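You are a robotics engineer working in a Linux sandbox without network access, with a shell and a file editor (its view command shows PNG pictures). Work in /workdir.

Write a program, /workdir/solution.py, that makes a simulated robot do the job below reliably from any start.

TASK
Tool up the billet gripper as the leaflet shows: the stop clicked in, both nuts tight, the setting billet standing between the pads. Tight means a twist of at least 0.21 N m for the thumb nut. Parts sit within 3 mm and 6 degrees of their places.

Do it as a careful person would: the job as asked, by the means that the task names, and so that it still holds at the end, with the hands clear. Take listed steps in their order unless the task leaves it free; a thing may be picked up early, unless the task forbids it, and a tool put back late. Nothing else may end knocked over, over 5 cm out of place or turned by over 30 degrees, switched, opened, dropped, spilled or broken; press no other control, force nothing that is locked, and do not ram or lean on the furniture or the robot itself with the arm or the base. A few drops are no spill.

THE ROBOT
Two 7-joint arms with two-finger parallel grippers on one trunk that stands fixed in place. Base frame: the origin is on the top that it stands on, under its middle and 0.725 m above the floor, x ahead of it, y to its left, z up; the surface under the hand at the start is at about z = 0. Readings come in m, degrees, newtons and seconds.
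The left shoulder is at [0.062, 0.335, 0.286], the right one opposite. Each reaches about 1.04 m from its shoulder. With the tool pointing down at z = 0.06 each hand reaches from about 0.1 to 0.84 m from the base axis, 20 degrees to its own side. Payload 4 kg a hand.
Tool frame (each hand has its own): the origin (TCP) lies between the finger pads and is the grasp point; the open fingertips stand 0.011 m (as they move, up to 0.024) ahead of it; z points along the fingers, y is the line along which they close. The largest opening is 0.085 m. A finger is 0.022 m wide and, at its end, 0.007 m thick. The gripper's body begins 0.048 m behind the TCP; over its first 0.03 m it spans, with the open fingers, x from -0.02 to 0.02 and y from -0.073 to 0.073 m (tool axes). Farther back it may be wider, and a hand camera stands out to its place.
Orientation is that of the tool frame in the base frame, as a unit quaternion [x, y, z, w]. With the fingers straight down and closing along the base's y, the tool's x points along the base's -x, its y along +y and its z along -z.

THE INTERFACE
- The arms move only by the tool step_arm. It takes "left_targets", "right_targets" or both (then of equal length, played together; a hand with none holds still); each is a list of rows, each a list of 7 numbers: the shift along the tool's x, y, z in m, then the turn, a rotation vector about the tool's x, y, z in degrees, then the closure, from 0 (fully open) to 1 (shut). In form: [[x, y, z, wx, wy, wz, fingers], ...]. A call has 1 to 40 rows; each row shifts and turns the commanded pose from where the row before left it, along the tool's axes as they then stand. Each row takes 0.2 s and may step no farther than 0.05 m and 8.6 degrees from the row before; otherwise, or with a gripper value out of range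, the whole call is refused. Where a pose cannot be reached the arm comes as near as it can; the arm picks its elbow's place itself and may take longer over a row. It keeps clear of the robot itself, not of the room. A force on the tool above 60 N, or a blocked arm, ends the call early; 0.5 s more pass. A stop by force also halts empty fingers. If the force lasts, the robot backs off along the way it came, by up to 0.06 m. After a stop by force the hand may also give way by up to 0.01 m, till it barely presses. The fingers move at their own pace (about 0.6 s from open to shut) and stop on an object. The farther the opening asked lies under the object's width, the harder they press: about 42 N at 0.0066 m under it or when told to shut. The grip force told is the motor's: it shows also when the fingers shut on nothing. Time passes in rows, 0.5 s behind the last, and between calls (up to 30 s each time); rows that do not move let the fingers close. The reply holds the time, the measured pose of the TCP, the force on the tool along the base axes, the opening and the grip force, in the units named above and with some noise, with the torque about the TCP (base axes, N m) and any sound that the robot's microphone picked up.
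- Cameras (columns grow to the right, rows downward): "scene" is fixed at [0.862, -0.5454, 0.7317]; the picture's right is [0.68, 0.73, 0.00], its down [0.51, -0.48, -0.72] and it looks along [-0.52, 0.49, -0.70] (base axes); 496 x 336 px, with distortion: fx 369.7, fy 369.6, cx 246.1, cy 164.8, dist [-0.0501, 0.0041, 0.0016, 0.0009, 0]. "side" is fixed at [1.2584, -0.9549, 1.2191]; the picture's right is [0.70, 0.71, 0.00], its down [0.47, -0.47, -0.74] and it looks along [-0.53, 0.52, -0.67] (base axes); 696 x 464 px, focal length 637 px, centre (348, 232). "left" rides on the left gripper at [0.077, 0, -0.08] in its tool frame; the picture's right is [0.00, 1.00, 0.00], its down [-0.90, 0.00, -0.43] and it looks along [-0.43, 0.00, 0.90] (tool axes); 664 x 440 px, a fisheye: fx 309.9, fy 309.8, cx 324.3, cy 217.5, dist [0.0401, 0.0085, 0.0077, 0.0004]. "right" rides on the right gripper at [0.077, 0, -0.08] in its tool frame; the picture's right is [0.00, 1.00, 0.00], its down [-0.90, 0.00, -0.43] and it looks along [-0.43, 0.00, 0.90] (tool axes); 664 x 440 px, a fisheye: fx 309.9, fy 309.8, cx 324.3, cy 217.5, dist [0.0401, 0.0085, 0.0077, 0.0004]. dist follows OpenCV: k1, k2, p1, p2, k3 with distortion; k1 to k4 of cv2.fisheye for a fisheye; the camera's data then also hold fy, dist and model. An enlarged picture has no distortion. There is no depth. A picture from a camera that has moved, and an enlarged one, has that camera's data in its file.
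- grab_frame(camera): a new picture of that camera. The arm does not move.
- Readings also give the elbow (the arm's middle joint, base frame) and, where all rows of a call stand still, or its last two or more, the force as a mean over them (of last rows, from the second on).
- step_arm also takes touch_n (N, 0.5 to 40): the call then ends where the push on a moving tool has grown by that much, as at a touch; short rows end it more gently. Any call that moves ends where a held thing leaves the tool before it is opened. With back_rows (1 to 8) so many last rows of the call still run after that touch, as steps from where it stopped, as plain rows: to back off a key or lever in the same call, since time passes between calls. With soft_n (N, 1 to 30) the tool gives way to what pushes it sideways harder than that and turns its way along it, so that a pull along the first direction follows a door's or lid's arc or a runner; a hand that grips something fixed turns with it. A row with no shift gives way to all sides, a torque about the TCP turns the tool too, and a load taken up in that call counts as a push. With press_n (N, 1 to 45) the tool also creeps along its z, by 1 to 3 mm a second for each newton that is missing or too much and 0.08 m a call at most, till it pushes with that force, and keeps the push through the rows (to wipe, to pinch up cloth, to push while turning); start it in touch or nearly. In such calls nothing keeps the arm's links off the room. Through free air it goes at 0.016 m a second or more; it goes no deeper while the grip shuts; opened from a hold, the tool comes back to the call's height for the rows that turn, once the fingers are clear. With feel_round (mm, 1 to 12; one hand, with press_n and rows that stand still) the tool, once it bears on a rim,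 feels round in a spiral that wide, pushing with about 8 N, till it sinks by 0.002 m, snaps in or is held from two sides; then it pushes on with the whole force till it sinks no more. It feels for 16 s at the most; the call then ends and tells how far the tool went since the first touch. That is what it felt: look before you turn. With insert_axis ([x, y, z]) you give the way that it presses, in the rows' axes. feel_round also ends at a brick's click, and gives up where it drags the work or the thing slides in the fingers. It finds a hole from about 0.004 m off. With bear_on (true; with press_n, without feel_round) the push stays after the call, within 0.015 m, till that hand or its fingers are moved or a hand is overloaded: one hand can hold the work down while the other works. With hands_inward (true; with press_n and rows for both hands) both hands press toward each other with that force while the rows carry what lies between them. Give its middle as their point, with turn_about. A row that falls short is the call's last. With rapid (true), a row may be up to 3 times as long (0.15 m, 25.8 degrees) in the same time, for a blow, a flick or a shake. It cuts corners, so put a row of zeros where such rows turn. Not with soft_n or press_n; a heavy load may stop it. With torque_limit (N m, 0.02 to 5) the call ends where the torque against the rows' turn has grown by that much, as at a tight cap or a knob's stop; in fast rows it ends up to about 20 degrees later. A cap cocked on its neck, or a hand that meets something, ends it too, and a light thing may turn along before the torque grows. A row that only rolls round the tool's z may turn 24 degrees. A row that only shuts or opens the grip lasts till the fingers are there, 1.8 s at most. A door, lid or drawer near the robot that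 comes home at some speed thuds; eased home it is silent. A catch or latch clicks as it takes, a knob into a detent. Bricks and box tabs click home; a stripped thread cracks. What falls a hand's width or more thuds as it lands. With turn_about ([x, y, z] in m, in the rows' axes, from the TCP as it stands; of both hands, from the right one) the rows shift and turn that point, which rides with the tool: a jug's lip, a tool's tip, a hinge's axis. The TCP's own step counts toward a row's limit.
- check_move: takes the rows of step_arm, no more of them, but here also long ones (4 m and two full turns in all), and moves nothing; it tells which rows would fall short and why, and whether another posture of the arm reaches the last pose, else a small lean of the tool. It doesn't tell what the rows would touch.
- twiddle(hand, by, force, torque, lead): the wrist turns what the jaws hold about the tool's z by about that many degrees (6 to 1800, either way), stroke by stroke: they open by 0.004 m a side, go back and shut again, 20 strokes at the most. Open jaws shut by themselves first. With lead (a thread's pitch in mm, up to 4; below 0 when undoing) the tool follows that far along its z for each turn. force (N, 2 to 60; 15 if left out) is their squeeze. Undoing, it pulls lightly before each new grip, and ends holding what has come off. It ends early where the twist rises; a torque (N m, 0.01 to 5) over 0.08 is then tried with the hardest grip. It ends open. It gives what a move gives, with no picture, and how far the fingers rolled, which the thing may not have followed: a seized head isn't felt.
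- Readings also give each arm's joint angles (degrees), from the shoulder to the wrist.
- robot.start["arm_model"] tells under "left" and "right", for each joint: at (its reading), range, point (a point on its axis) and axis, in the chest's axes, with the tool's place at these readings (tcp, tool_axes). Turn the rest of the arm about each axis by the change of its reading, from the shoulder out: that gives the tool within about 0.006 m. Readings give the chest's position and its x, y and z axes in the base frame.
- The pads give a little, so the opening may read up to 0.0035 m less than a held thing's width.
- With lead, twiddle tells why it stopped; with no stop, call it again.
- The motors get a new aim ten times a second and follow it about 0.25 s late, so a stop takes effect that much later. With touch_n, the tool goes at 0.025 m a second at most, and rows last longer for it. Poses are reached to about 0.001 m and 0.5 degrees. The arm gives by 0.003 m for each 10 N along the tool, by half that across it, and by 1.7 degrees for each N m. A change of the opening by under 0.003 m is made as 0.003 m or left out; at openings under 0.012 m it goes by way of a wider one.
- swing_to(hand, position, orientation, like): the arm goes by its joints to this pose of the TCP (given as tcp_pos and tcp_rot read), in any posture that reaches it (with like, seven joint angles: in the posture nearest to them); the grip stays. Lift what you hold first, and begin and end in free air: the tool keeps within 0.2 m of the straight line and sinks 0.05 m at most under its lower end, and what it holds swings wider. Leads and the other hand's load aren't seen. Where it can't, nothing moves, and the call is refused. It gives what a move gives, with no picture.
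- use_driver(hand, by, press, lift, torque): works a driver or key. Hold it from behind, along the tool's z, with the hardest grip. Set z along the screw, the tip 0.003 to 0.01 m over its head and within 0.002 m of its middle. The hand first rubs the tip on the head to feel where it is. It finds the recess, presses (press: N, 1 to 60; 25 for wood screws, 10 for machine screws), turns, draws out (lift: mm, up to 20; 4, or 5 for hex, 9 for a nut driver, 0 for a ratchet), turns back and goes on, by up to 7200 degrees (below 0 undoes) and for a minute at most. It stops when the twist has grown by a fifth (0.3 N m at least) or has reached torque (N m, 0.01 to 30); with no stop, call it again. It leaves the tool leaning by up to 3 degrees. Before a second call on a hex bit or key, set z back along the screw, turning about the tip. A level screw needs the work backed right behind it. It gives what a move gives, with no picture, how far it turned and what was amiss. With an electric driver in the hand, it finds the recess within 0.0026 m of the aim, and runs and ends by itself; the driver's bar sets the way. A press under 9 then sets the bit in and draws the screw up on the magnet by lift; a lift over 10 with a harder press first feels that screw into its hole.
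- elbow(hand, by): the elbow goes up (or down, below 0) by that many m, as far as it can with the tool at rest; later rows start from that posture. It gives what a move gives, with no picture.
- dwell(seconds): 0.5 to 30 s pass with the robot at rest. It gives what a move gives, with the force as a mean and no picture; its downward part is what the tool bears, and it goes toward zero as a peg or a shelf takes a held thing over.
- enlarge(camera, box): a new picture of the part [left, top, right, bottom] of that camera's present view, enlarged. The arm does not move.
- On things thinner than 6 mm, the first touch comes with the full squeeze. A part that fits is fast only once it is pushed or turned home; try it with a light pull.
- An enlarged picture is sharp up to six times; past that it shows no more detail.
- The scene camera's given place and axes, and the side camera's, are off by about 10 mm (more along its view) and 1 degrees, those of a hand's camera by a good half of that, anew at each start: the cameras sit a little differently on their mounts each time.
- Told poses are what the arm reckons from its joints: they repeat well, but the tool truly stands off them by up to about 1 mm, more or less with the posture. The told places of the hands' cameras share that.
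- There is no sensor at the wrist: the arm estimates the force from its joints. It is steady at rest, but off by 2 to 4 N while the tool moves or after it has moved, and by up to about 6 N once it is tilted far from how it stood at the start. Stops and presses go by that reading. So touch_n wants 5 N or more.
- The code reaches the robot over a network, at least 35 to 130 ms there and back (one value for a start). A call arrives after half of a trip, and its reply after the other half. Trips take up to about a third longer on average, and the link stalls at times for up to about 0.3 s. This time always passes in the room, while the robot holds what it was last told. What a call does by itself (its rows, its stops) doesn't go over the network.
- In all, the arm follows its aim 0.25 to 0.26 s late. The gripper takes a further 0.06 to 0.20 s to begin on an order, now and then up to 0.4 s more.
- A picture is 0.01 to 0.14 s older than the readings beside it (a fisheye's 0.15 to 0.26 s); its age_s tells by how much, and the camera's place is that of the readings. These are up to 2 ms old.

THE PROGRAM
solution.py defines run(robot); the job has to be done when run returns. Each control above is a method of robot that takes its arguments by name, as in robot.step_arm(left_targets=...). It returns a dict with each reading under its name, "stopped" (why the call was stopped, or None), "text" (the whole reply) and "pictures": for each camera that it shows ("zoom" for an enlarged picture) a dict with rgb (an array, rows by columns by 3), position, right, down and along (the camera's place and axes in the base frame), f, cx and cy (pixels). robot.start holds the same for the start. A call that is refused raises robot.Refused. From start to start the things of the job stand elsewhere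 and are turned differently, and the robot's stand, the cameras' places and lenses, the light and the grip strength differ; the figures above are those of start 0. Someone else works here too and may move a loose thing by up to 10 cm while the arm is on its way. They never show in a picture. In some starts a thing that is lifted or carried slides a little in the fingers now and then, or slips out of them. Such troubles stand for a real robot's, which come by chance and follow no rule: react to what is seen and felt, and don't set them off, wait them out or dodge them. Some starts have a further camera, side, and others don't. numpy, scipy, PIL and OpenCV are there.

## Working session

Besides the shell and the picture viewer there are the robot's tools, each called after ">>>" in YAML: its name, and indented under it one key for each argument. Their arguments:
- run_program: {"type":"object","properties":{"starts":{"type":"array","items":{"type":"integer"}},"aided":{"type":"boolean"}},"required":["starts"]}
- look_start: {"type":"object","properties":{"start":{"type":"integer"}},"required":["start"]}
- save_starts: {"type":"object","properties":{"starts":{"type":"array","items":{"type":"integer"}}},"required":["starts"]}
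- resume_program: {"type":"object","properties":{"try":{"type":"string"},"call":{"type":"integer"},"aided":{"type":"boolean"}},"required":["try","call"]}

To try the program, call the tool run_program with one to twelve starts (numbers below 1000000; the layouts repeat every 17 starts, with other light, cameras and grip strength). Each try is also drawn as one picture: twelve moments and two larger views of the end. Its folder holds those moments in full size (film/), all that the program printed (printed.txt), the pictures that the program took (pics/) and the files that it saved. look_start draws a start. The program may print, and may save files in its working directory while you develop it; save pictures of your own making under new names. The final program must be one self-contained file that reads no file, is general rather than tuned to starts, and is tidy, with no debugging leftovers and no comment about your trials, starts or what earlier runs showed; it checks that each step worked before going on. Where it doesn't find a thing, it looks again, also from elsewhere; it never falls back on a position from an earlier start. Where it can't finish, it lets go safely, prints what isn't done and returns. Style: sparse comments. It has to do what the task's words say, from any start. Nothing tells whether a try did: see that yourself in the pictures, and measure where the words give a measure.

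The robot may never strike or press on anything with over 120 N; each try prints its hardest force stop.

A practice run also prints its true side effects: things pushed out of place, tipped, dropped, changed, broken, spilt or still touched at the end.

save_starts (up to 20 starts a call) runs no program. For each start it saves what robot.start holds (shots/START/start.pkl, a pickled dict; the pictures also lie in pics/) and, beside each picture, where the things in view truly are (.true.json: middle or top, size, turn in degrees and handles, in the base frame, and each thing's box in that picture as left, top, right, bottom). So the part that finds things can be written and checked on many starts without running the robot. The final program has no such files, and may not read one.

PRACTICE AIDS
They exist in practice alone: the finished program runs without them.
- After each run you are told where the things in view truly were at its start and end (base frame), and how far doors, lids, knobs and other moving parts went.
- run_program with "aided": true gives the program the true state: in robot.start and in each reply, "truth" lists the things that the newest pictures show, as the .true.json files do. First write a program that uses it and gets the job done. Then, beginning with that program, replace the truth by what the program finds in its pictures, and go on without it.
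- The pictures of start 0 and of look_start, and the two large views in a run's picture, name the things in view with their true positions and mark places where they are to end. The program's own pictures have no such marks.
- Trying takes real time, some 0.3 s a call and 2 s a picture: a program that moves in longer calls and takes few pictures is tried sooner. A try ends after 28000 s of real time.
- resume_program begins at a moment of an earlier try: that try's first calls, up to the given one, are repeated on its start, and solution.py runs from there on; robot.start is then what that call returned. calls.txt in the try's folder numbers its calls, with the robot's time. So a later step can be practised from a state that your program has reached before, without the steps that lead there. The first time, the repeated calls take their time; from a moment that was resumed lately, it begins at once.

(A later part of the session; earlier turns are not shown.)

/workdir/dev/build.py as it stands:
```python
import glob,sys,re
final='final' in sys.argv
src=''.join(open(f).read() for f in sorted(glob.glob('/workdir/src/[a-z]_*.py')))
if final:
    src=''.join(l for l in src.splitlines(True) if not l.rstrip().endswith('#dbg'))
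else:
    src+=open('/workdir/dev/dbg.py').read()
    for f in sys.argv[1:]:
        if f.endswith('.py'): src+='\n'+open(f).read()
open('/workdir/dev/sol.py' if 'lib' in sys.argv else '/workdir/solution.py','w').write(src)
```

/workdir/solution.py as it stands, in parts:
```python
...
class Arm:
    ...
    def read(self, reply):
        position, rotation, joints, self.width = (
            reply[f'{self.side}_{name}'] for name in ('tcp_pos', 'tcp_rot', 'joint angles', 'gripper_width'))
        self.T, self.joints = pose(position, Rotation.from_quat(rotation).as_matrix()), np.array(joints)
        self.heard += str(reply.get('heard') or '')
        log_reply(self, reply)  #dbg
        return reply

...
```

```bash
cd /workdir && cat src/d_arm.py src/e_grips.py
```

```text
# ---------------------------------------------------------------- the arms

class Setback(Exception):
    """A step has not worked."""


UPPER_ARM, FOREARM, HAND = 0.4208, 0.3143, 0.3095
JOINT_LOW = np.array([-175, -126, -175, 12, -170, 8, -171])
JOINT_HIGH = np.array([175, 126, 175, 145, 170, 117, 171])
SWIVELS = np.array([0, -15, 15, -30, 30, -50, 50])


def rotations(axes, *angles):
    return Rotation.from_euler(axes, np.column_stack(angles)).as_matrix()


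def pointing_down(x, y, z, yaw):
    return pose((x, y, z)) @ turn('z', yaw) @ turn('y', 180)


def rows_between(start, target, step, closure):
    distance, angle = apart(start, target)
    count = int(np.clip(np.ceil(max(distance / step, angle / 4)), 1, 40))
    shift, twist = np.split(offset(start, target) / count, 2)
    rows, R = [], start[:3, :3]
    for _ in range(count):
        rows.append(np.r_[shift @ R, twist @ R / DEG, closure].tolist())
        R = Rotation.from_rotvec(twist).as_matrix() @ R
    return rows


class Arm:
    def __init__(self, robot, side):
        self.robot, self.side, self.sign = robot, side, 1 if side == 'left' else -1
        self.base = np.array([0.06, 0.33 * self.sign, 0.2858])
        self.senses = np.array([-self.sign, 1, self.sign, 1, self.sign, 1, self.sign])
        self.closure, self.heard = 0.0, ''
        self.read(robot.start)

    def read(self, reply):
        position, rotation, joints, self.width = (
            reply[f'{self.side}_{name}'] for name in ('tcp_pos', 'tcp_rot', 'joint angles', 'gripper_width'))
        self.T, self.joints = pose(position, Rotation.from_quat(rotation).as_matrix()), np.array(joints)
        self.heard += str(reply.get('heard') or '')
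        log_reply(self, reply)  #dbg
        return reply

    def forward(self, joints):
        """Points along the links, and the tool's pose, for each row of joint angles."""
        a = (np.atleast_2d(joints) * self.senses * DEG).T
        upper = rotations('ZYZ', *a[:3])
        lower = upper @ rotations('Y', a[3])
        tool = lower @ rotations('ZYZ', a[4], a[5], a[6] + np.pi)
        shoulder = self.base + self.sign * 0.0118 * rotations('Z', a[0])[..., 1]
        elbow = shoulder + upper @ [0, -0.0064 * self.sign, UPPER_ARM]
        wrist = elbow + lower @ [0, -0.0064 * self.sign, FOREARM]
        links = np.concatenate([np.linspace(shoulder, elbow, 8)[3:], np.linspace(elbow, wrist, 6)[1:]])
        return links.swapaxes(0, 1), [pose(p + HAND * R[:, 2], R) for p, R in zip(wrist, tool)]

    def inverse(self, T):
        """Joint angles for a pose, one row for each swivel of the elbow; a straight elbow if it is too far."""
        lateral = np.zeros((len(SWIVELS), 3))
        for _ in range(3):
            reach = T[:3, 3] - HAND * T[:3, 2] - self.base - lateral
            length, along = norm(reach, axis=1, keepdims=True), unit(reach)
            level = unit(np.cross(UP, along))
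            outward = np.cos(SWIVELS * DEG)[:, None] * np.cross(along, level) + np.sin(SWIVELS * DEG)[:, None] * level
            cosine = np.clip((UPPER_ARM ** 2 + length ** 2 - FOREARM ** 2) / (2 * UPPER_ARM * length), -1, 1)
            upper, hinge = cosine * along + np.sqrt(1 - cosine ** 2) * outward, np.cross(outward, along)
            lean = np.where((upper * along)[:, :2].sum(1) < 0, -1, 1)
            pan, lift = np.arctan2(lean * upper[:, 1], lean * upper[:, 0]), lean * np.arccos(np.clip(upper[:, 2], -1, 1))
            shoulder = rotations('ZY', pan, lift)
            lateral = self.sign * (0.0118 * shoulder[..., 1] - 0.0128 * hinge)
        roll = np.arctan2(-(hinge * shoulder[..., 0]).sum(1), (hinge * shoulder[..., 1]).sum(1))
        bend = np.arccos(np.clip((length[:, 0] ** 2 - UPPER_ARM ** 2 - FOREARM ** 2) / (2 * UPPER_ARM * FOREARM), -1, 1))
        M = (shoulder @ rotations('ZY', roll, bend)).swapaxes(1, 2) @ (T @ turn('z', 180))[:3, :3]
        wrist = np.arctan2(M[:, 1, 2], M[:, 0, 2]), np.arccos(np.clip(M[:, 2, 2], -1, 1)), np.arctan2(M[:, 2, 1], -M[:, 2, 0])
        return np.column_stack([pan, lift, roll, bend, *wrist]) * self.senses / DEG

    def step(self, rows, **options):
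        return self.read(self.robot.step_arm(**{f'{self.side}_targets': rows}, **options))['stopped']

    def move(self, target, speed=0.12, **options):
        """Goes straight to a pose. Returns why it stopped short, or None."""
        return self.step(rows_between(self.T, target, 0.2 * speed, self.closure), **options)

    def stay(self, count=1, **options):
        return self.step([[0.0] * 6 + [self.closure]] * count, **options)

    def set_opening(self, width):
        self.closure = float(np.clip(1 - width / 0.085, 0, 1))
        self.stay()

    def rest(self):
        self.read(self.robot.dwell(seconds=0.5))

    def swing(self, T, joints, halvings=3):
        try:
            reply = self.robot.swing_to(hand=self.side, position=T[:3, 3].tolist(), like=joints.tolist(),
                                        orientation=Rotation.from_matrix(T[:3, :3]).as_quat().tolist())
        except self.robot.Refused as refusal:
            log('swing refused', refusal, self.joints, joints)  #dbg
            if not halvings:
                raise Setback(f'the arm would not swing: {refusal}')
            middle = (self.joints + joints) / 2
            self.swing(self.forward(middle)[1][0], middle, halvings - 1)
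            self.swing(T, joints, halvings - 1)
        else:
            if self.read(reply)['stopped']:
                raise Setback(f"a swing was stopped: {reply['stopped']}")


@dataclass(eq=False)
class Hand:
    """The gripper at some opening, with what it carries and what it may come near."""
    width: float
    load: tuple = None
    ignores: tuple = ()

    def solids(self, T):
        own = [(jaws_shape(round(self.width / MM)), T), (WRIST, T)]
        return own + [(self.load[0], T @ self.load[1])] if self.load else own


def slab(x0, y0, z1):
    return Shape([box(x0, 3000, y0, 3000, -500, z1)], spacing=10.0)


WALLS = (slab(0, -3000, 3000), slab(-3000, 0, 3000))
LINK_RADIUS = 0.055


class Pilot:
    """Chooses postures and ways for an arm that keep clear of the room and of the other arm."""

    def __init__(self, arm, other, bench):
        self.arm, self.other, self.bench = arm, other, bench

    def obstacles(self, ignores=()):
        solids = self.bench.solids(*ignores) + Hand(self.other.width).solids(self.other.T)
        if self.bench.wall:
            axis, place = self.bench.wall
            solids.append((WALLS[axis], pose(np.eye(3)[axis] * (place - 0.02))))
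        return solids

    def hand_gap(self, hand, T):
        return min(shape.gap(S, *obstacle) for obstacle in self.obstacles(hand.ignores) for shape, S in hand.solids(T))

    @staticmethod
    def height(hand, T):
        return min(apply(S, shape.corners)[:, 2].min() for shape, S in hand.solids(T))

    def link_gaps(self, joints):
        links = self.arm.forward(joints)[0]
        flat = links.reshape(-1, 3)
        gaps = [shape.distance(apply(inv(T), flat)) for shape, T in self.obstacles(self.bench.parts)]
        gaps.append(norm(flat[:, None] - self.other.forward(self.other.joints)[0], axis=2).min(1) - LINK_RADIUS)
        return np.min(gaps + [flat[:, 2] - 0.08], axis=0).reshape(len(links), -1).min(1) - LINK_RADIUS

    def posture(self, *poses):
        """Joint angles at poses that are joined by straight moves, and how awkward they are."""
        joints = np.array([self.arm.inverse(T) for T in poses])
        margin = np.minimum(joints - JOINT_LOW, JOINT_HIGH - joints).min((0, 2))
        fit = (margin > 3) & (np.abs(joints - joints[0]).max((0, 2)) < 70)
        if not fit.any():
            return None, np.inf
        gaps = self.link_gaps(joints.reshape(-1, 7)).reshape(len(poses), -1).min(0)
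        cost = np.where(fit & (gaps > 0.02), np.abs(SWIVELS) / 30 + ramp(margin, 15, 3) + 2 * ramp(gaps, 0.06, 0.02), np.inf)
        return joints[:, cost.argmin()] if cost.min() < np.inf else None, cost.min()

    def raised(self, joints, height):
        """A posture like the given one with the tool higher up, and drawn in if it has to be."""
        T = self.arm.forward(joints)[1][0]
        for inward in (0, 0.1, 0.2, 0.3, -0.2) if height > T[2, 3] + 0.02 else ():
            options = self.arm.inverse(shifted(T, np.r_[inward * (self.arm.base - T[:3, 3])[:2], height - T[2, 3]]))
            options[:, 6] = np.clip(joints[6] + (options[:, 6] - joints[6] + 180) % 360 - 180, -170, 170)
            options = options[((options > JOINT_LOW + 2) & (options < JOINT_HIGH - 2)).all(1)]
            if len(options):
                return options[np.abs(options - joints).sum(1).argmin()]
        return None

    def route(self, goal, hand):
        """Postures on the way to a goal between which the arm can swing freely."""
        start = self.arm.joints
        nodes, groups = [start, goal], []
        for joints in (start, (start + goal) / 2, goal):
            lifted = [q for q in (self.raised(joints, z) for z in (0.15, 0.19, 0.23, 0.28, 0.35, 0.42)) if q is not None]
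            groups.append([None, *range(len(nodes), len(nodes) + len(lifted))])
            nodes += lifted

        @lru_cache(maxsize=None)
        def lack(a, b):
            joints = np.linspace(nodes[a], nodes[b], 3 + int(np.abs((nodes[b] - nodes[a]) / [3, 3, 3, 3, 5, 5, 12]).max()))
            gaps = np.minimum(self.link_gaps(joints),
                              [min(self.hand_gap(hand, T), self.height(hand, T)) for T in self.arm.forward(joints)[1]])
            return max(0, min([0.022] + [0.8 * gaps[end] for end, node in ((0, a), (-1, b)) if node < 2]) - gaps.min())

        paths = [[0, *(n for n in vias if n is not None), 1] for vias in product(*groups)]
        paths.sort(key=lambda path: sum(15 + norm((nodes[a] - nodes[b]) * [1, 2, 1, 2, 1, 1, 0.3]) for a, b in zip(path, path[1:])))
        for allowed in (0, 0.006, 0.012):
            for path in paths:
                if all(lack(a, b) <= allowed for a, b in zip(path, path[1:])):
                    log('route', path, allowed, goal.round())  #dbg
                    return [nodes[n] for n in path[1:-1]]
        raise Setback('there is no free way for the arm')

    def travel(self, T, joints=None, hand=None):
        if joints is None:
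            found = self.posture(T)[0]
            if found is None:
                raise Setback('a pose is out of reach')
            joints = found[0]
        for via in self.route(joints, hand or Hand(self.arm.width)):
            self.arm.swing(self.arm.forward(via)[1][0], via)
        self.arm.swing(T, joints)


# ---------------------------------------------------------------- choosing grips

PLAY = 11 * MM    # by how much the jaws open beyond a part


@dataclass(eq=False)
class Grip:
    tool: np.ndarray    # in the part's frame
    width: float
    slack: float        # how far the fingertips may stay short of that
    mounts: bool
    cost: float


@dataclass(eq=False)
class Approach:
    """The tool's pose at a part, and the poses in free air from which it goes there straight, empty and loaded."""
    part: np.ndarray
    tool: np.ndarray
    empty: np.ndarray
    loaded: np.ndarray
    joints: np.ndarray    # at these three poses
    grip: Grip
    cost: float


@lru_cache(maxsize=None)
def grips_for(kind):
    grips = []
    rolls = (0, 180) if kind.period == 360 else (0,)
    for (rank, (middle, axis, width, depth, fit)), roll, lean in product(enumerate(kind.holds), rolls, range(-180, 180, 15)):
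        y, z = np.array(axis), np.array(X) if axis == Z else -UP
        tool = pose(np.array(middle) * MM, np.c_[np.cross(y, z), y, z]) @ turn('y', lean) @ turn('z', roll)
        tool = tool @ pose(UP * (depth * MM - fingertip(width * MM)))
        if all(shape.gap(T, kind.shape, np.eye(4)) > 2 * MM for shape, T in Hand(width * MM + PLAY).solids(tool)):
            grips.append(Grip(tool, width * MM, (depth + 5) * MM, fit and abs(lean) <= 30, (not fit) + 0.1 * rank))
    return grips


def lean_of(tool):
    return np.arccos(np.clip(-tool[2, 2], -1, 1)) / DEG


def cheapest(approaches):
    return min(filter(None, approaches), key=lambda a: a.cost, default=None)


def above_bench(grip, part):
    """The grip, drawn back until the hand clears the bench at this pose of the part."""
    tool = part @ grip.tool
    if lean_of(tool) > 62:
        return None
    back = (Pilot.height(Hand(grip.width + PLAY), tool @ pose(UP * 1.5 * MM)) - 2.5 * MM) / tool[2, 2]
    if back <= 0:
        return grip
    if back < grip.slack:
        return replace(grip, tool=grip.tool @ pose(-UP * back), slack=grip.slack - back, cost=grip.cost + 100 * back)
    return None


class Planner:
    """Finds a grip with which a part can be mounted, or else set down so that it then can be."""

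    def __init__(self, pilot, part, seat):
        self.pilot, self.bench, self.part, self.kind, self.seat = pilot, pilot.bench, part, part.kind, seat
        self.mountings = {}

    def hands(self, grip):
        return Hand(grip.width + PLAY, None, (self.part,)), Hand(grip.width, (self.kind.bulk, inv(grip.tool)), (self.part,))

    def at_seat(self, grip):
        key = grip.tool.round(4).tobytes()
        if key not in self.mountings:
            self.mountings[key] = cheapest(self._at_seat(grip))
        return self.mountings[key]

    def _at_seat(self, grip):
        target, (empty, loaded) = self.seat.target(self.bench.body), self.hands(grip)
        for part, side in product([target @ twin for twin in self.kind.twins() if twin[2, 2] > 0], SIDES):
            tool = shifted(part, UP * self.seat.proud) @ grip.tool
            beside = shifted(part @ grip.tool, UP * (self.seat.entry + 0.035) + side * 0.05 * tool[:3, 1])
            away = tool @ pose(-UP * 0.07)
            joints, cost = self.pilot.posture(tool, away, beside)
            if joints is not None:
                low, high = self.pilot.hand_gap(empty, tool), self.pilot.hand_gap(loaded, beside)
                cost += 3 * ramp(high, 0.025, 0.005) + 3 * ramp(low, 0.003, 0) + abs(joints[0, 6]) / 150
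                if low > 0 and high > 5 * MM:
                    yield Approach(part, tool, away, beside, joints, grip, cost)

    def way_out(self, hand, tool, direction, least):
        """The first pose in free air along a line from the tool's, and the gaps on the way."""
        gaps = []
        for distance in np.arange(0, 0.2, 0.015):
            T = shifted(tool, direction * distance)
            gaps.append(self.pilot.hand_gap(hand, T))
            if distance >= least and gaps[-1] > 0.02 or hand.load is None and gaps[-1] < 0:
                break
        return T, gaps

    def at_part(self, part, grip):
        tool, (empty, loaded) = part @ grip.tool, self.hands(grip)
        if self.pilot.posture(tool)[0] is None:
            return None
        away, gaps = self.way_out(empty, tool, -tool[:3, 2], 0.07)
        if min(gaps) < 1.5 * MM:
            return None
        lifted, room = self.way_out(loaded, tool, UP, 0.04)
        joints, cost = self.pilot.posture(tool, away, lifted)
        cost += grip.cost + (lean_of(tool) / 25) ** 2 + 4 * ramp(min(gaps), 0.012, 0) ** 2 + 5 * (min(room) < 0)
        return None if joints is None else Approach(part, tool, away, lifted, joints, grip, cost + abs(joints[0, 6]) / 200)

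    def picks(self, T, mounting):
        found = []
        for twin, grip in product(self.kind.twins(), grips_for(self.kind)):
            fitted = above_bench(grip, T @ twin) if grip.mounts or not mounting else None
            pick = fitted and self.at_part(T @ twin, fitted)
            if pick:
                pick.cost += 3 * sum(within(pick.tool, failed, 20, 25) for failed in self.part.failed)
                found.append(pick)
        return sorted(found, key=lambda pick: pick.cost)

    def direct(self, T):
        best = None
        for pick in self.picks(T, True):
            if best is None or pick.cost + 0.5 < best.cost:
                mounting = self.at_seat(pick.grip)
                best = cheapest([best, mounting and replace(pick, cost=pick.cost + mounting.cost)])
        return best

    @cached_property
    def free_spots(self):
        grid = plane_grid((0.4, 0), 0.5, 0.02, 0.01)
        room = np.min([shape.distance(apply(inv(T), grid.reshape(-1, 3))) for shape, T in self.pilot.obstacles((self.part,))], axis=0)
        reach = norm((grid - self.pilot.arm.base)[..., :2], axis=2)
        merit = np.minimum(room.reshape(reach.shape), 0.1) - 0.3 * np.maximum(np.abs(reach - 0.48) - 0.08, 0)
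        merit -= 0.05 * norm(grid - self.part.centre, axis=2) + ~self.bench.on_top(grid, 0.12)
        return [grid[row, column] * [1, 1, 0] for _, row, column in peaks(merit, 3, 4)]

    def put_downs(self, grip, regrips):
        rests = [self.kind.rest(i) for i, down in enumerate(self.kind.downs) if down[1] == regrips]
        for spot, rest in product(self.free_spots, rests):
            fitted = above_bench(grip, rest)
            puts = [self.at_part(pose(spot) @ turn('z', yaw) @ rest, fitted) for yaw in range(0, 360, 30) if fitted]
            yield from sorted(filter(None, puts), key=lambda put: put.cost)

    def plan(self, T, detour=True):
        """The pick, and the put-down that has to follow it or None. None if there is no way."""
        regrips = self.kind.regrips(T)
        direct = self.direct(T)
        if direct and (regrips == 0 or direct.cost < 8):
            return direct, None
        for goal in [*range(regrips)] + [regrips] * detour:
            options = []
            for pick in self.picks(T, False):
                puts = list(islice(self.put_downs(pick.grip, goal), 6))
                options += [(fitted, put) for put in puts if (fitted := self.at_part(pick.part, put.grip))]
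                if len(options) > 40:
                    break
            for pick, put in sorted(options, key=lambda option: option[0].cost + option[1].cost)[:12]:
                if self.plan(put.part, False):
                    return pick, put
        return direct and (direct, None)
```

```bash
cd /workdir && cat src/f_job.py
```

```text
# ---------------------------------------------------------------- the job

SURVEY = ((0.2, 0.12, 0), (0.56, -0.1, 270), (0.27, -0.1, 270), (0.2, 0.12, 180), (0.27, -0.1, 90), (0.56, -0.1, 90))
FURTHER = ((0.62, -0.2, 0), (0.42, -0.25, 300), (0.42, 0.05, 30), (0.3, 0.2, 270), (0.4, -0.2, 180), (0.6, -0.1, 160))
CLOSE_UP = [150, 35, 500, 385]
FINE = (4, 2.5, 1.5, 1, 0.6, 0.4)
IN_JAWS = np.array([5 * MM, MM, MM, 0.03 * DEG, 0.03 * DEG, 0.2 * DEG])
IN_SEAT = np.array([MM, MM, MM, 0.03 * DEG, 0.03 * DEG, 2 * DEG])
PROBES = np.array([(0, 0), (0, 0), (0.6, 0), (-0.6, 0), (0, 0.6), (0, -0.6), (1.2, 0), (-1.2, 0), (1.9, 0), (-1.9, 0)]) * MM
NUT_WIDTH, PITCH = 29 * MM, 1.25
TIGHT, FIRM = 0.21, 0.3    # N m: the twist that a nut must bear, and the one it is given if the grip allows


class Job:
    def __init__(self, robot):
        self.robot, self.bench, self.seats = robot, Bench(), leaflet_order()
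        self.arm, self.idle = Arm(robot, 'right'), Arm(robot, 'left')
        self.pilot = Pilot(self.arm, self.idle, self.bench)
        self.lens = Lens(np.eye(4), bench_tint([robot.start['pictures']['right']]))
        self.load = self.grip = self.held = None

    def look(self, close=False):
        self.arm.rest()
        if close:
            picture = self.robot.enlarge(camera='right', box=CLOSE_UP)['pictures']['zoom']
        else:
            picture = self.robot.grab_frame(camera='right')['pictures']['right']
        log_view(self, picture)  #dbg
        return View(picture, self.lens, self.arm.T, self.arm.width)

    def look_from(self, poses, close=False):
        for T in poses:
            try:
                self.pilot.travel(T)
            except Setback as setback:
                log('no view', setback)  #dbg
                continue
            yield self.look(close)

    def lookouts(self, point, distance):
        """Up to four free poses from which the hand camera sees a point from different sides."""
        poses = []
        for yaw in (0, 90, 180, 270):
            for back, inward, more in product((0, 0.06, 0.12), (0, 0.15, 0.3, -0.4), (10, 35, -15)):
                x, y, _ = point + inward * (self.arm.base - point)
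                T = pointing_down(x, y, point[2] + distance + back, yaw + more)
                joints = self.pilot.posture(T)[0]
                if joints is not None and self.pilot.hand_gap(Hand(self.arm.width), T) > 0.025:
                    poses.append((joints[0, 6] * -np.sign(self.arm.joints[6]), T))
                    break
        return [T for _, T in sorted(poses, key=lambda entry: entry[0])]

    def park_idle_arm(self, x, y, z, yaw):
        T = pointing_down(x, y, z, yaw)
        self.idle.swing(T, self.idle.inverse(T)[0])

    def survey(self):
        for arm, height in ((self.idle, 0.38), (self.arm, 0.35)):
            arm.move(shifted(arm.T, UP * max(0, height - arm.T[2, 3])))
        self.park_idle_arm(0.45, 0.27, 0.42, 20)
        views = []
        for x, y, yaw in SURVEY + FURTHER:
            T = pointing_down(x, y, 0.33, yaw)
            self.arm.swing(T, self.arm.inverse(T)[0])
            views.append(self.look())
            if len(views) >= len(SURVEY) and self.bench.find_body(views):
                break
        else:
            raise Setback('the gripper body was not found')
        self.bench.find_surroundings(views)
        if self.bench.wall and self.bench.wall[0] == 0:
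            self.park_idle_arm(0.33, 0.6, 0.45, 60)
        body = self.bench.body
        close_ups = list(self.look_from(self.lookouts(body.centre, 0.15), close=True))
        body.T, score = track(BODY.shape, body.T, views + close_ups, FINE, ON_BENCH / 4, lens_doubt=spread(2, 0.3))
        log('calibrated', fmt(body.T), score, fo(offset(np.eye(4), self.lens.mount)))  #dbg
        self.bench.find_parts(views)
        further = self.look_from(pointing_down(x, y, 0.33, yaw) for x, y, yaw in FURTHER)
        while self.bench.missing() and (view := next(further, None)):
            views.append(view)
            self.bench.find_parts(views, fallen=len(views) > len(SURVEY) + 3)

    def search(self, near, seat):
        """Looks for the parts that are not where they were, first round a place and then everywhere."""
        self.arm.set_opening(0.085)
        poses = self.lookouts(near * [1, 1, 0], 0.19) + [pointing_down(x, y, 0.33, yaw) for x, y, yaw in SURVEY + FURTHER]
        views = []
        for view in self.look_from(poses):
            views.append(view)
            if len(views) >= 3:
                self.bench.forget_moved(views)
                self.bench.find_parts(views, fallen=True)
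                if not self.bench.missing():
                    return

    def carrying(self):
        return Hand(self.grip.width, (self.load.kind.bulk, self.held), (self.load,))

    def holds_load(self):
        return self.load is not None and -7 * MM < self.arm.width - self.grip.width < 3 * MM

    def check_load(self):
        if not self.holds_load():
            raise Setback(f'the {self.load.kind.name} is not in the jaws')
        self.load.T = self.arm.T @ self.held

    def confirm(self, part, pick):
        """Looks at a part from close by. True if it stands as the pick expects."""
        kind, views, screens = part.kind, [self.look(), self.look(close=True)], self.bench.screens(part)
        doubt = ON_BENCH * [1, 1, 0.5, 1, 1, 1 if kind.period or abs(pick.part[2, 2]) < 0.99 else 1e-3]
        T, score = track(kind.shape, pick.part, views[1:], FINE, doubt, blockers=screens)
        log('confirm', kind.name, fmt(T), score, fo(offset(pick.part, T)))  #dbg
        if score < 0.7:
            guess = self.bench.identify(part, views, part.centre * [1, 1, 0], 0.03, range(len(kind.downs)))[0]
            if guess is not None:
                T, score = best_fit([(T, score + 0.03), track(kind.shape, guess, views[1:], FINE, doubt, blockers=screens)])
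                log('  other', fmt(T), score)  #dbg
        part.T = T if score > 0.45 else None
        self.bench.forget_moved(views[:1])
        return part.T is not None and within(part.T, pick.part, 5, 8)

    def pick_up(self, part, pick):
        arm, tool, held = self.arm, part.T @ pick.grip.tool, inv(pick.grip.tool)
        part.failed.append(tool)
        if arm.move(tool @ pose(-UP * 0.05), touch_n=10) or arm.move(tool, 0.025, touch_n=8) or not within(arm.T, tool, 3, 3):
            raise Setback(f'the hand did not get down to the {part.kind.name}')
        log('at part', fo(offset(tool, arm.T)))  #dbg
        self.load, self.grip = part, pick.grip
        arm.set_opening(0)
        arm.stay(2)
        self.held = nudged(held, offset(held, inv(arm.T) @ part.T) * [1, 0, 1, 0, 1, 0])
        self.check_load()
        arm.move(shifted(arm.T, (pick.loaded - pick.tool)[:3, 3]), 0.06)
        self.check_load()
        part.failed.pop()

    def measure_load(self, view):
        """Finds how the part sits in the jaws, also if it has slid or turned in them."""
        kind, tool, screens = self.load.kind, self.arm.T, self.bench.screens(self.load)
        pads = tool @ pose(UP * (fingertip(self.grip.width) - 0.01))

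        def fit(x, z, lean, turning):
            guess = pads @ pose((x * MM, 0, z * MM)) @ turn('y', lean) @ inv(pads) @ tool @ self.held
            doubt = IN_JAWS * [1, 1, 1, 1, 200 if turning else 1, 1 if kind.period else 0.01]
            T, score = track(kind.shape, guess, [view], FINE, doubt, pads, screens)
            return T, score - 0.06 * turning - 0.002 * (abs(x) + abs(z) + abs(lean))

        T, score = best_fit(fit(0, 0, 0, turning) for turning in (False, True))
        if score < 0.7:
            slides = product((0, 6, -6), (0, 5, 10, 15, -5), (0, 12, -12))
            T, score = best_fit(fit(x, z, lean, turning) for x, z, lean in slides for turning in {lean != 0, True})
        log('load', kind.name, score, fo(offset(self.held, inv(tool) @ T)))  #dbg
        if score < 0.3:
            raise Setback(f'the {kind.name} cannot be made out in the jaws')
        self.held, self.load.T = inv(tool) @ T, T

    def release(self):
        self.arm.set_opening(self.grip.width + PLAY)
        self.load = None

    def withdraw(self, distance):
        self.arm.move(self.arm.T @ pose(-UP * distance), 0.08)

    def put_down(self, put):
        self.pilot.travel(put.loaded, put.joints[2], self.carrying())
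        self.check_load()
        with suppress(Setback):
            self.measure_load(self.look(close=True))
        tool = put.part @ inv(self.held)
        if not self.arm.move(shifted(tool, UP * 5 * MM), 0.025, touch_n=8):
            self.arm.move(shifted(self.arm.T, -UP * 6 * MM), 0.006, touch_n=5)
        self.check_load()
        self.load.T = shifted(put.part, (self.load.T - put.part)[:3, 3] * [1, 1, 0])
        self.release()
        self.withdraw(apart(put.tool, put.empty)[0])

    def fetch(self, seat):
        """Gets a part for the seat into the jaws, in a grip that it can be mounted with."""
        for _ in range(8):
            loose = [p for p in self.bench.parts if p.kind is seat.kind and not p.mounted and p.T is not None]
            plans = [(part, *plan) for part in loose if (plan := Planner(self.pilot, part, seat).plan(part.T))]
            if not plans:
                raise Setback(f'no {seat.kind.name} can be ' + ('gripped' if loose else 'found'))
            part, pick, put = min(plans, key=lambda plan: plan[1].cost + 10 * (plan[2] is not None))
            log('pick', part.kind.name, fmt(pick.tool), pick.cost, pick.joints[0].round(), 'put', put and fmt(put.tool))  #dbg
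            self.arm.set_opening(pick.grip.width + PLAY)
            self.pilot.travel(pick.empty, pick.joints[1])
            missing = len(self.bench.missing())
            in_place = self.confirm(part, pick)
            if len(self.bench.missing()) > missing:
                self.search(pick.part[:3, 3], seat)
            elif in_place:
                self.pick_up(part, pick)
                if put is None:
                    return
                self.put_down(put)
        raise Setback(f'no good grip on the {seat.kind.name} was reached')

    def measure_body(self, view):
        """Finds the body as the arm's present posture shows it."""
        body = self.bench.body
        T, score = track(BODY.shape, body.T, [view], FINE[1:], spread(0.5, 0.02), blockers=self.bench.screens(body))
        log('body seen', score, fo(offset(body.T, T)))  #dbg
        if score > 0.4:
            change = T @ inv(body.T)
            for thing in [body] + [p for p in self.bench.parts if p.mounted]:
                thing.T = change @ thing.T

    def measure_mounted(self, seat, views):
        """Finds a part in its seat, or standing proud of it. True if it is there."""
        part, target = seat.part, seat.target(self.bench.body)
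        doubt = IN_SEAT * ([1] if part.kind.period else [0.1, 0.1, 3, 1, 1, 1e-3])

        def fit(height):
            return track(part.kind.shape, shifted(target, UP * height), views, FINE[1:], doubt, blockers=self.bench.screens(part))

        T, score = fit(0)
        if score < 0.7:
            T, score = best_fit(map(fit, np.arange(0, seat.entry, 2.5 * MM)))
        log('  mounted', part.kind.name, score, fo(offset(target, T)))  #dbg
        if score > 0.45:
            part.T = T
        return score > 0.45

    def bring_load(self, point, speed, **options):
        stopped = self.arm.move(shifted(self.arm.T, point - self.load.T[:3, 3]), speed, **options)
        self.check_load()
        log('  brought', (self.load.T[:3, 3] - point) / MM, bool(stopped))  #dbg
        return stopped

    def insert(self, seat):
        """Lines the held part up with its seat and lowers it in, feeling round if it lands on the rim."""
        part, arm = self.load, self.arm
        mounting = Planner(self.pilot, part, seat).at_seat(self.grip)
        if mounting is None:
            raise Setback(f'the seat of the {seat.kind.name} cannot be reached')
        twin = inv(seat.target(self.bench.body)) @ mounting.part
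        self.pilot.travel(mounting.loaded, mounting.joints[2], self.carrying())
        self.check_load()
        view = self.look(close=True)
        self.measure_load(view)
        self.measure_body(view)
        for guide in seat.guides:
            self.measure_mounted(guide, [view])
        target = seat.target(self.bench.body) @ twin
        for attempt, probe in enumerate(PROBES):
            if self.pilot.hand_gap(Hand(self.grip.width, None, (part,)), shifted(target, UP * seat.proud) @ inv(self.held)) < -2 * MM:
                raise Setback(f'the {seat.kind.name} has slid too far in the jaws')
            goal = target[:3, 3] + np.r_[arm.T[:2, :2] @ probe, 0]
            if attempt == 0 or apart(part.T, target)[1] > 0.8:
                arm.move(shifted(target, UP * (seat.entry + (0.02 if attempt else 0.032))) @ inv(self.held), 0.06)
                self.check_load()
            for _ in range(2):
                self.bring_load(goal + UP * (seat.entry + 10 * MM), 0.025, touch_n=8)
                self.bring_load(goal + UP * (seat.entry + 2.5 * MM), 0.012, touch_n=6)
                if norm((part.T[:3, 3] - goal)[:2]) < 0.35 * MM:
                    break
            for force in (6, 10):
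                self.bring_load(part.T[:3, 3] * [1, 1, 0] + UP * (goal[2] - 1.5 * MM), 0.008, touch_n=force)
                if not seat.proud + MM < part.T[2, 3] - goal[2] < seat.entry - 1.5 * MM:
                    break
            self.measure_load(self.look(close=True))
            log('inserted', attempt, fo(offset(target, part.T)))  #dbg
            if part.T[2, 3] - goal[2] < seat.proud + 2 * MM:
                seat.part, part.mounted, part.T = part, True, part.T @ inv(twin)
                self.release()
                return
            self.bring_load(part.T[:3, 3] * [1, 1, 0] + UP * (goal[2] + seat.entry + 15 * MM), 0.03)
            self.measure_load(self.look(close=True))
        raise Setback(f'the {seat.kind.name} does not go into its seat')

    def inspect(self, seat):
        """Looks at a mounted part, from other sides too if need be. Returns how far it stands above its place."""
        place = self.bench.body.T @ seat.place
        for view in chain([self.look(close=True)], self.look_from(self.lookouts(place[:3, 3], 0.13), close=True)):
            self.measure_body(view)
            if self.measure_mounted(seat, [view]):
                error = offset(self.bench.body.T @ seat.place, seat.part.T)
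                log('inspect', seat.kind.name, fo(error))  #dbg
                if norm(error[:2]) < 3 * MM and norm(error[3:]) < 6 * DEG:
                    return error[2]
        seat.vacate().T = None
        raise Setback(f'the {seat.kind.name} is not seen in its place')

    def centre_over(self, seat, height):
        x, y, z = seat.target(self.bench.body)[:3, 3]
        yaw = np.arctan2(-self.arm.T[0, 1], self.arm.T[1, 1]) / DEG
        if self.arm.move(pointing_down(x, y, z + height, yaw), 0.025, touch_n=12):
            raise Setback(f'the hand met something over the {seat.kind.name}')

    def stand_over(self, seat):
        point = seat.target(self.bench.body)[:3, 3]
        if norm((self.arm.T[:3, 3] - point)[:2]) > 0.04:
            poses = [pointing_down(*point + UP * 0.1, yaw) for yaw in (90, 180, 270)]
            self.pilot.travel(min(poses, key=lambda T: self.pilot.posture(T)[1]))

    def click_in(self, seat):
        """Presses the end stop home with the shut jaws."""
        arm = self.arm
        for force in (28, 40):
            if 'snap' not in arm.heard:
                self.stand_over(seat)
                arm.set_opening(0)
                self.centre_over(seat, STOP.height + fingertip(0) + 12 * MM)
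                arm.move(shifted(arm.T, -UP * 14 * MM), 0.01, touch_n=6)
                arm.stay(10, press_n=force)
                self.withdraw(0.05)
        arm.set_opening(0.05)
        if self.inspect(seat) > (2 if 'snap' in arm.heard else 0.7) * MM:
            arm.heard = ''
            raise Setback('the end stop has not clicked in')

    def twist(self, degrees, torque):
        """Turns the nut. Returns how far the jaws rolled, and whether the torque was reached."""
        reply = self.arm.read(self.robot.twiddle(hand='right', by=degrees, lead=PITCH, torque=torque))
        return reply['fingers rolled'], 'torque' in (reply['stopped'] or '')

    def tighten(self, seat):
        height = self.inspect(seat)
        self.arm.set_opening(NUT_WIDTH + PLAY)
        self.stand_over(seat)
        self.centre_over(seat, fingertip(NUT_WIDTH) + height + NUT.height + 10 * MM)
        for _ in range(5):
            self.centre_over(seat, fingertip(NUT_WIDTH) + max(7.5 * MM, height + 3 * MM))
            rolled, tight = self.twist(800, TIGHT)
            height = max(0.0, height - rolled / 360 * PITCH * MM)
            if tight:
                break
        self.twist(20, FIRM)
        self.withdraw(0.06)
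        if self.inspect(seat) > 1.2 * MM or not tight:
            raise Setback('the thumb nut is not tight')

    def mount(self, seat):
        if seat.part is None:
            self.fetch(seat)
            self.arm.heard = ''
            self.insert(seat)
            self.withdraw(0.07)
        if seat.kind is STOP:
            self.click_in(seat)
        elif seat.kind is NUT:
            self.tighten(seat)
        elif self.inspect(seat) > 2.5 * MM:
            seat.vacate()
            raise Setback(f'the {seat.kind.name} is not right down')
        seat.done = True

    def recover(self, seat):
        """Empties the hand safely and gets it into free air."""
        arm, load = self.arm, self.load
        arm.rest()
        if self.holds_load():
            self.rise(self.carrying(), UP)
            planner, grip = Planner(self.pilot, load, seat), replace(self.grip, tool=inv(self.held))
            put = next(chain(*(planner.put_downs(grip, regrips) for regrips in range(3))), None)
            if put is None:
                raise Setback(f'there is no place to put the {load.kind.name} down')
            self.put_down(put)
        else:
            if load:
                self.release()
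                load.T = None
            self.rise(Hand(arm.width), -arm.T[:3, 2])

    def rise(self, hand, direction):
        for distance in np.arange(0, 0.16, 0.02):
            T = shifted(self.arm.T, direction * distance)
            if min(self.pilot.hand_gap(hand, T), self.pilot.height(hand, T) - 0.06) > 0.025:
                break
        self.arm.move(T, 0.06)

    def work(self):
        if self.bench.body.T is None:  #dbg
          self.survey()
        for seat in self.seats:
            if seat.done: continue  #dbg
            for tries_left in reversed(range(5)):
                log_state(self, seat)  #dbg
                try:
                    self.mount(seat)
                    break
                except Setback as setback:
                    log('SETBACK', setback)  #dbg
                    if LOG.get('strict'): raise  #dbg
                    near = self.arm.T[:3, 3]
                    self.recover(seat)
                    if not tries_left:
                        raise
                    if self.bench.missing():
                        self.search(near, seat)


def run(robot):
    robot = watched(robot)  #dbg
    job = Job(robot)
    restore(job)  #dbg
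    try:
        job.work()
    except Setback as setback:
        print(f'Stopped: {setback}. Not done:', ', '.join(seat.kind.name for seat in job.seats if not seat.done))
    else:
        print('The gripper is tooled up.')
```

```bash
cd /workdir && cp solution.py dev/solution_v1_devbuild.py && python3 dev/build.py && python3 -c "import ast;ast.parse(open('solution.py').read())" && echo ok && ls runs
```

```text
ok
001_start0
003_start0
004_start1
005_start1
006_start1
007_start1
008_start17
008_start19
008_start21
008_start22
008_start29
008_start33
009_start10
009_start21
009_start29
010_start10
010_start21
010_start29
```

>>> run_program:
  starts: [34,35,37]

```text
start 34: the program ran to its end; ended at 925 s after 327 calls; force stops 0; side effects: none; picture: runs/011_start34/film.png
truly, at the start (base frame, m): gripper finger middle [0.32, -0.137, 0.026], turned -145.0 degrees; jaw pad middle [0.266, -0.043, 0.027], turned 171.0 degrees; gripper finger middle [0.626, -0.021, 0.026], turned 73.0 degrees; jaw pad middle [0.536, -0.056, 0.027], turned 171.0 degrees; setting billet middle [0.736, -0.151, 0.04], turned -142.0 degrees; thumb nut middle [0.244, -0.157, 0.009], turned 54.0 degrees; thumb nut middle [0.492, -0.14, 0.009], turned 124.0 degrees; end stop middle [0.117, -0.154, 0.015], turned 69.0 degrees; leaflet middle [0.501, 0.25, 0.133], turned -16.0 degrees
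truly, at the end (base frame, m): gripper finger middle [0.338, -0.068, 0.091], turned -180.0 degrees; jaw pad middle [0.425, -0.068, 0.104], turned 0.0 degrees; gripper finger middle [0.462, -0.068, 0.091], turned 0.0 degrees; jaw pad middle [0.376, -0.067, 0.104], turned -180.0 degrees; setting billet middle [0.4, -0.068, 0.113], turned 180.0 degrees; thumb nut middle [0.315, -0.068, 0.085], turned -42.0 degrees; thumb nut middle [0.485, -0.068, 0.085], turned 56.0 degrees; end stop middle [0.4, -0.068, 0.058], turned -171.0 degrees; leaflet middle [0.501, 0.25, 0.133], turned -16.0 degrees
The gripper is tooled up.

start 35: the program ran to its end; ended at 945 s after 330 calls; force stops 0; side effects: none; picture: runs/011_start35/film.png
truly, at the start (base frame, m): gripper finger middle [0.271, -0.254, 0.026], turned -12.0 degrees; jaw pad middle [0.269, -0.083, 0.027], turned 101.0 degrees; gripper finger middle [0.641, -0.279, 0.026], turned -13.0 degrees; jaw pad middle [0.447, -0.188, 0.027], turned -106.0 degrees; setting billet middle [0.664, 0.041, 0.04], turned 10.0 degrees; thumb nut middle [0.192, -0.121, 0.009], turned 73.0 degrees; thumb nut middle [0.561, -0.127, 0.009], turned 60.0 degrees; end stop middle [0.22, -0.178, 0.015], turned -102.0 degrees; leaflet middle [0.39, 0.158, 0.133], turned -6.0 degrees
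truly, at the end (base frame, m): gripper finger middle [0.462, -0.068, 0.091], turned 0.0 degrees; jaw pad middle [0.425, -0.067, 0.104], turned 0.0 degrees; gripper finger middle [0.338, -0.068, 0.091], turned -180.0 degrees; jaw pad middle [0.376, -0.067, 0.104], turned -180.0 degrees; setting billet middle [0.401, -0.066, 0.113], turned -90.0 degrees; thumb nut middle [0.485, -0.068, 0.085], turned 169.0 degrees; thumb nut middle [0.315, -0.068, 0.085], turned -51.0 degrees; end stop middle [0.4, -0.068, 0.058], turned -106.0 degrees; leaflet middle [0.39, 0.158, 0.133], turned -6.0 degrees
The gripper is tooled up.

start 37: the program ran to its end; ended at 969 s after 347 calls; force stops 0; side effects: none; picture: runs/011_start37/film.png
truly, at the start (base frame, m): gripper finger middle [0.578, -0.163, 0.026], turned 6.0 degrees; jaw pad middle [0.349, 0.001, 0.027], turned -171.0 degrees; gripper finger middle [0.691, 0.079, 0.026], turned 144.0 degrees; jaw pad middle [0.64, -0.23, 0.027], turned 6.0 degrees; setting billet middle [0.695, -0.18, 0.04], turned -64.0 degrees; thumb nut middle [0.357, -0.065, 0.009], turned 73.0 degrees; thumb nut middle [0.618, -0.016, 0.009], turned 76.0 degrees; end stop middle [0.236, -0.213, 0.015], turned 70.0 degrees; leaflet middle [0.48, 0.258, 0.133], turned 8.0 degrees
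truly, at the end (base frame, m): gripper finger middle [0.438, -0.067, 0.091], turned 180.0 degrees; jaw pad middle [0.525, -0.068, 0.104], turned 0.0 degrees; gripper finger middle [0.563, -0.068, 0.091], turned 0.0 degrees; jaw pad middle [0.475, -0.068, 0.104], turned 180.0 degrees; setting billet middle [0.5, -0.068, 0.113], turned -90.0 degrees; thumb nut middle [0.585, -0.068, 0.085], turned -157.0 degrees; thumb nut middle [0.415, -0.068, 0.085], turned 42.0 degrees; end stop middle [0.5, -0.068, 0.058], turned 73.0 degrees; leaflet middle [0.48, 0.258, 0.133], turned 8.0 degrees
The gripper is tooled up.
```

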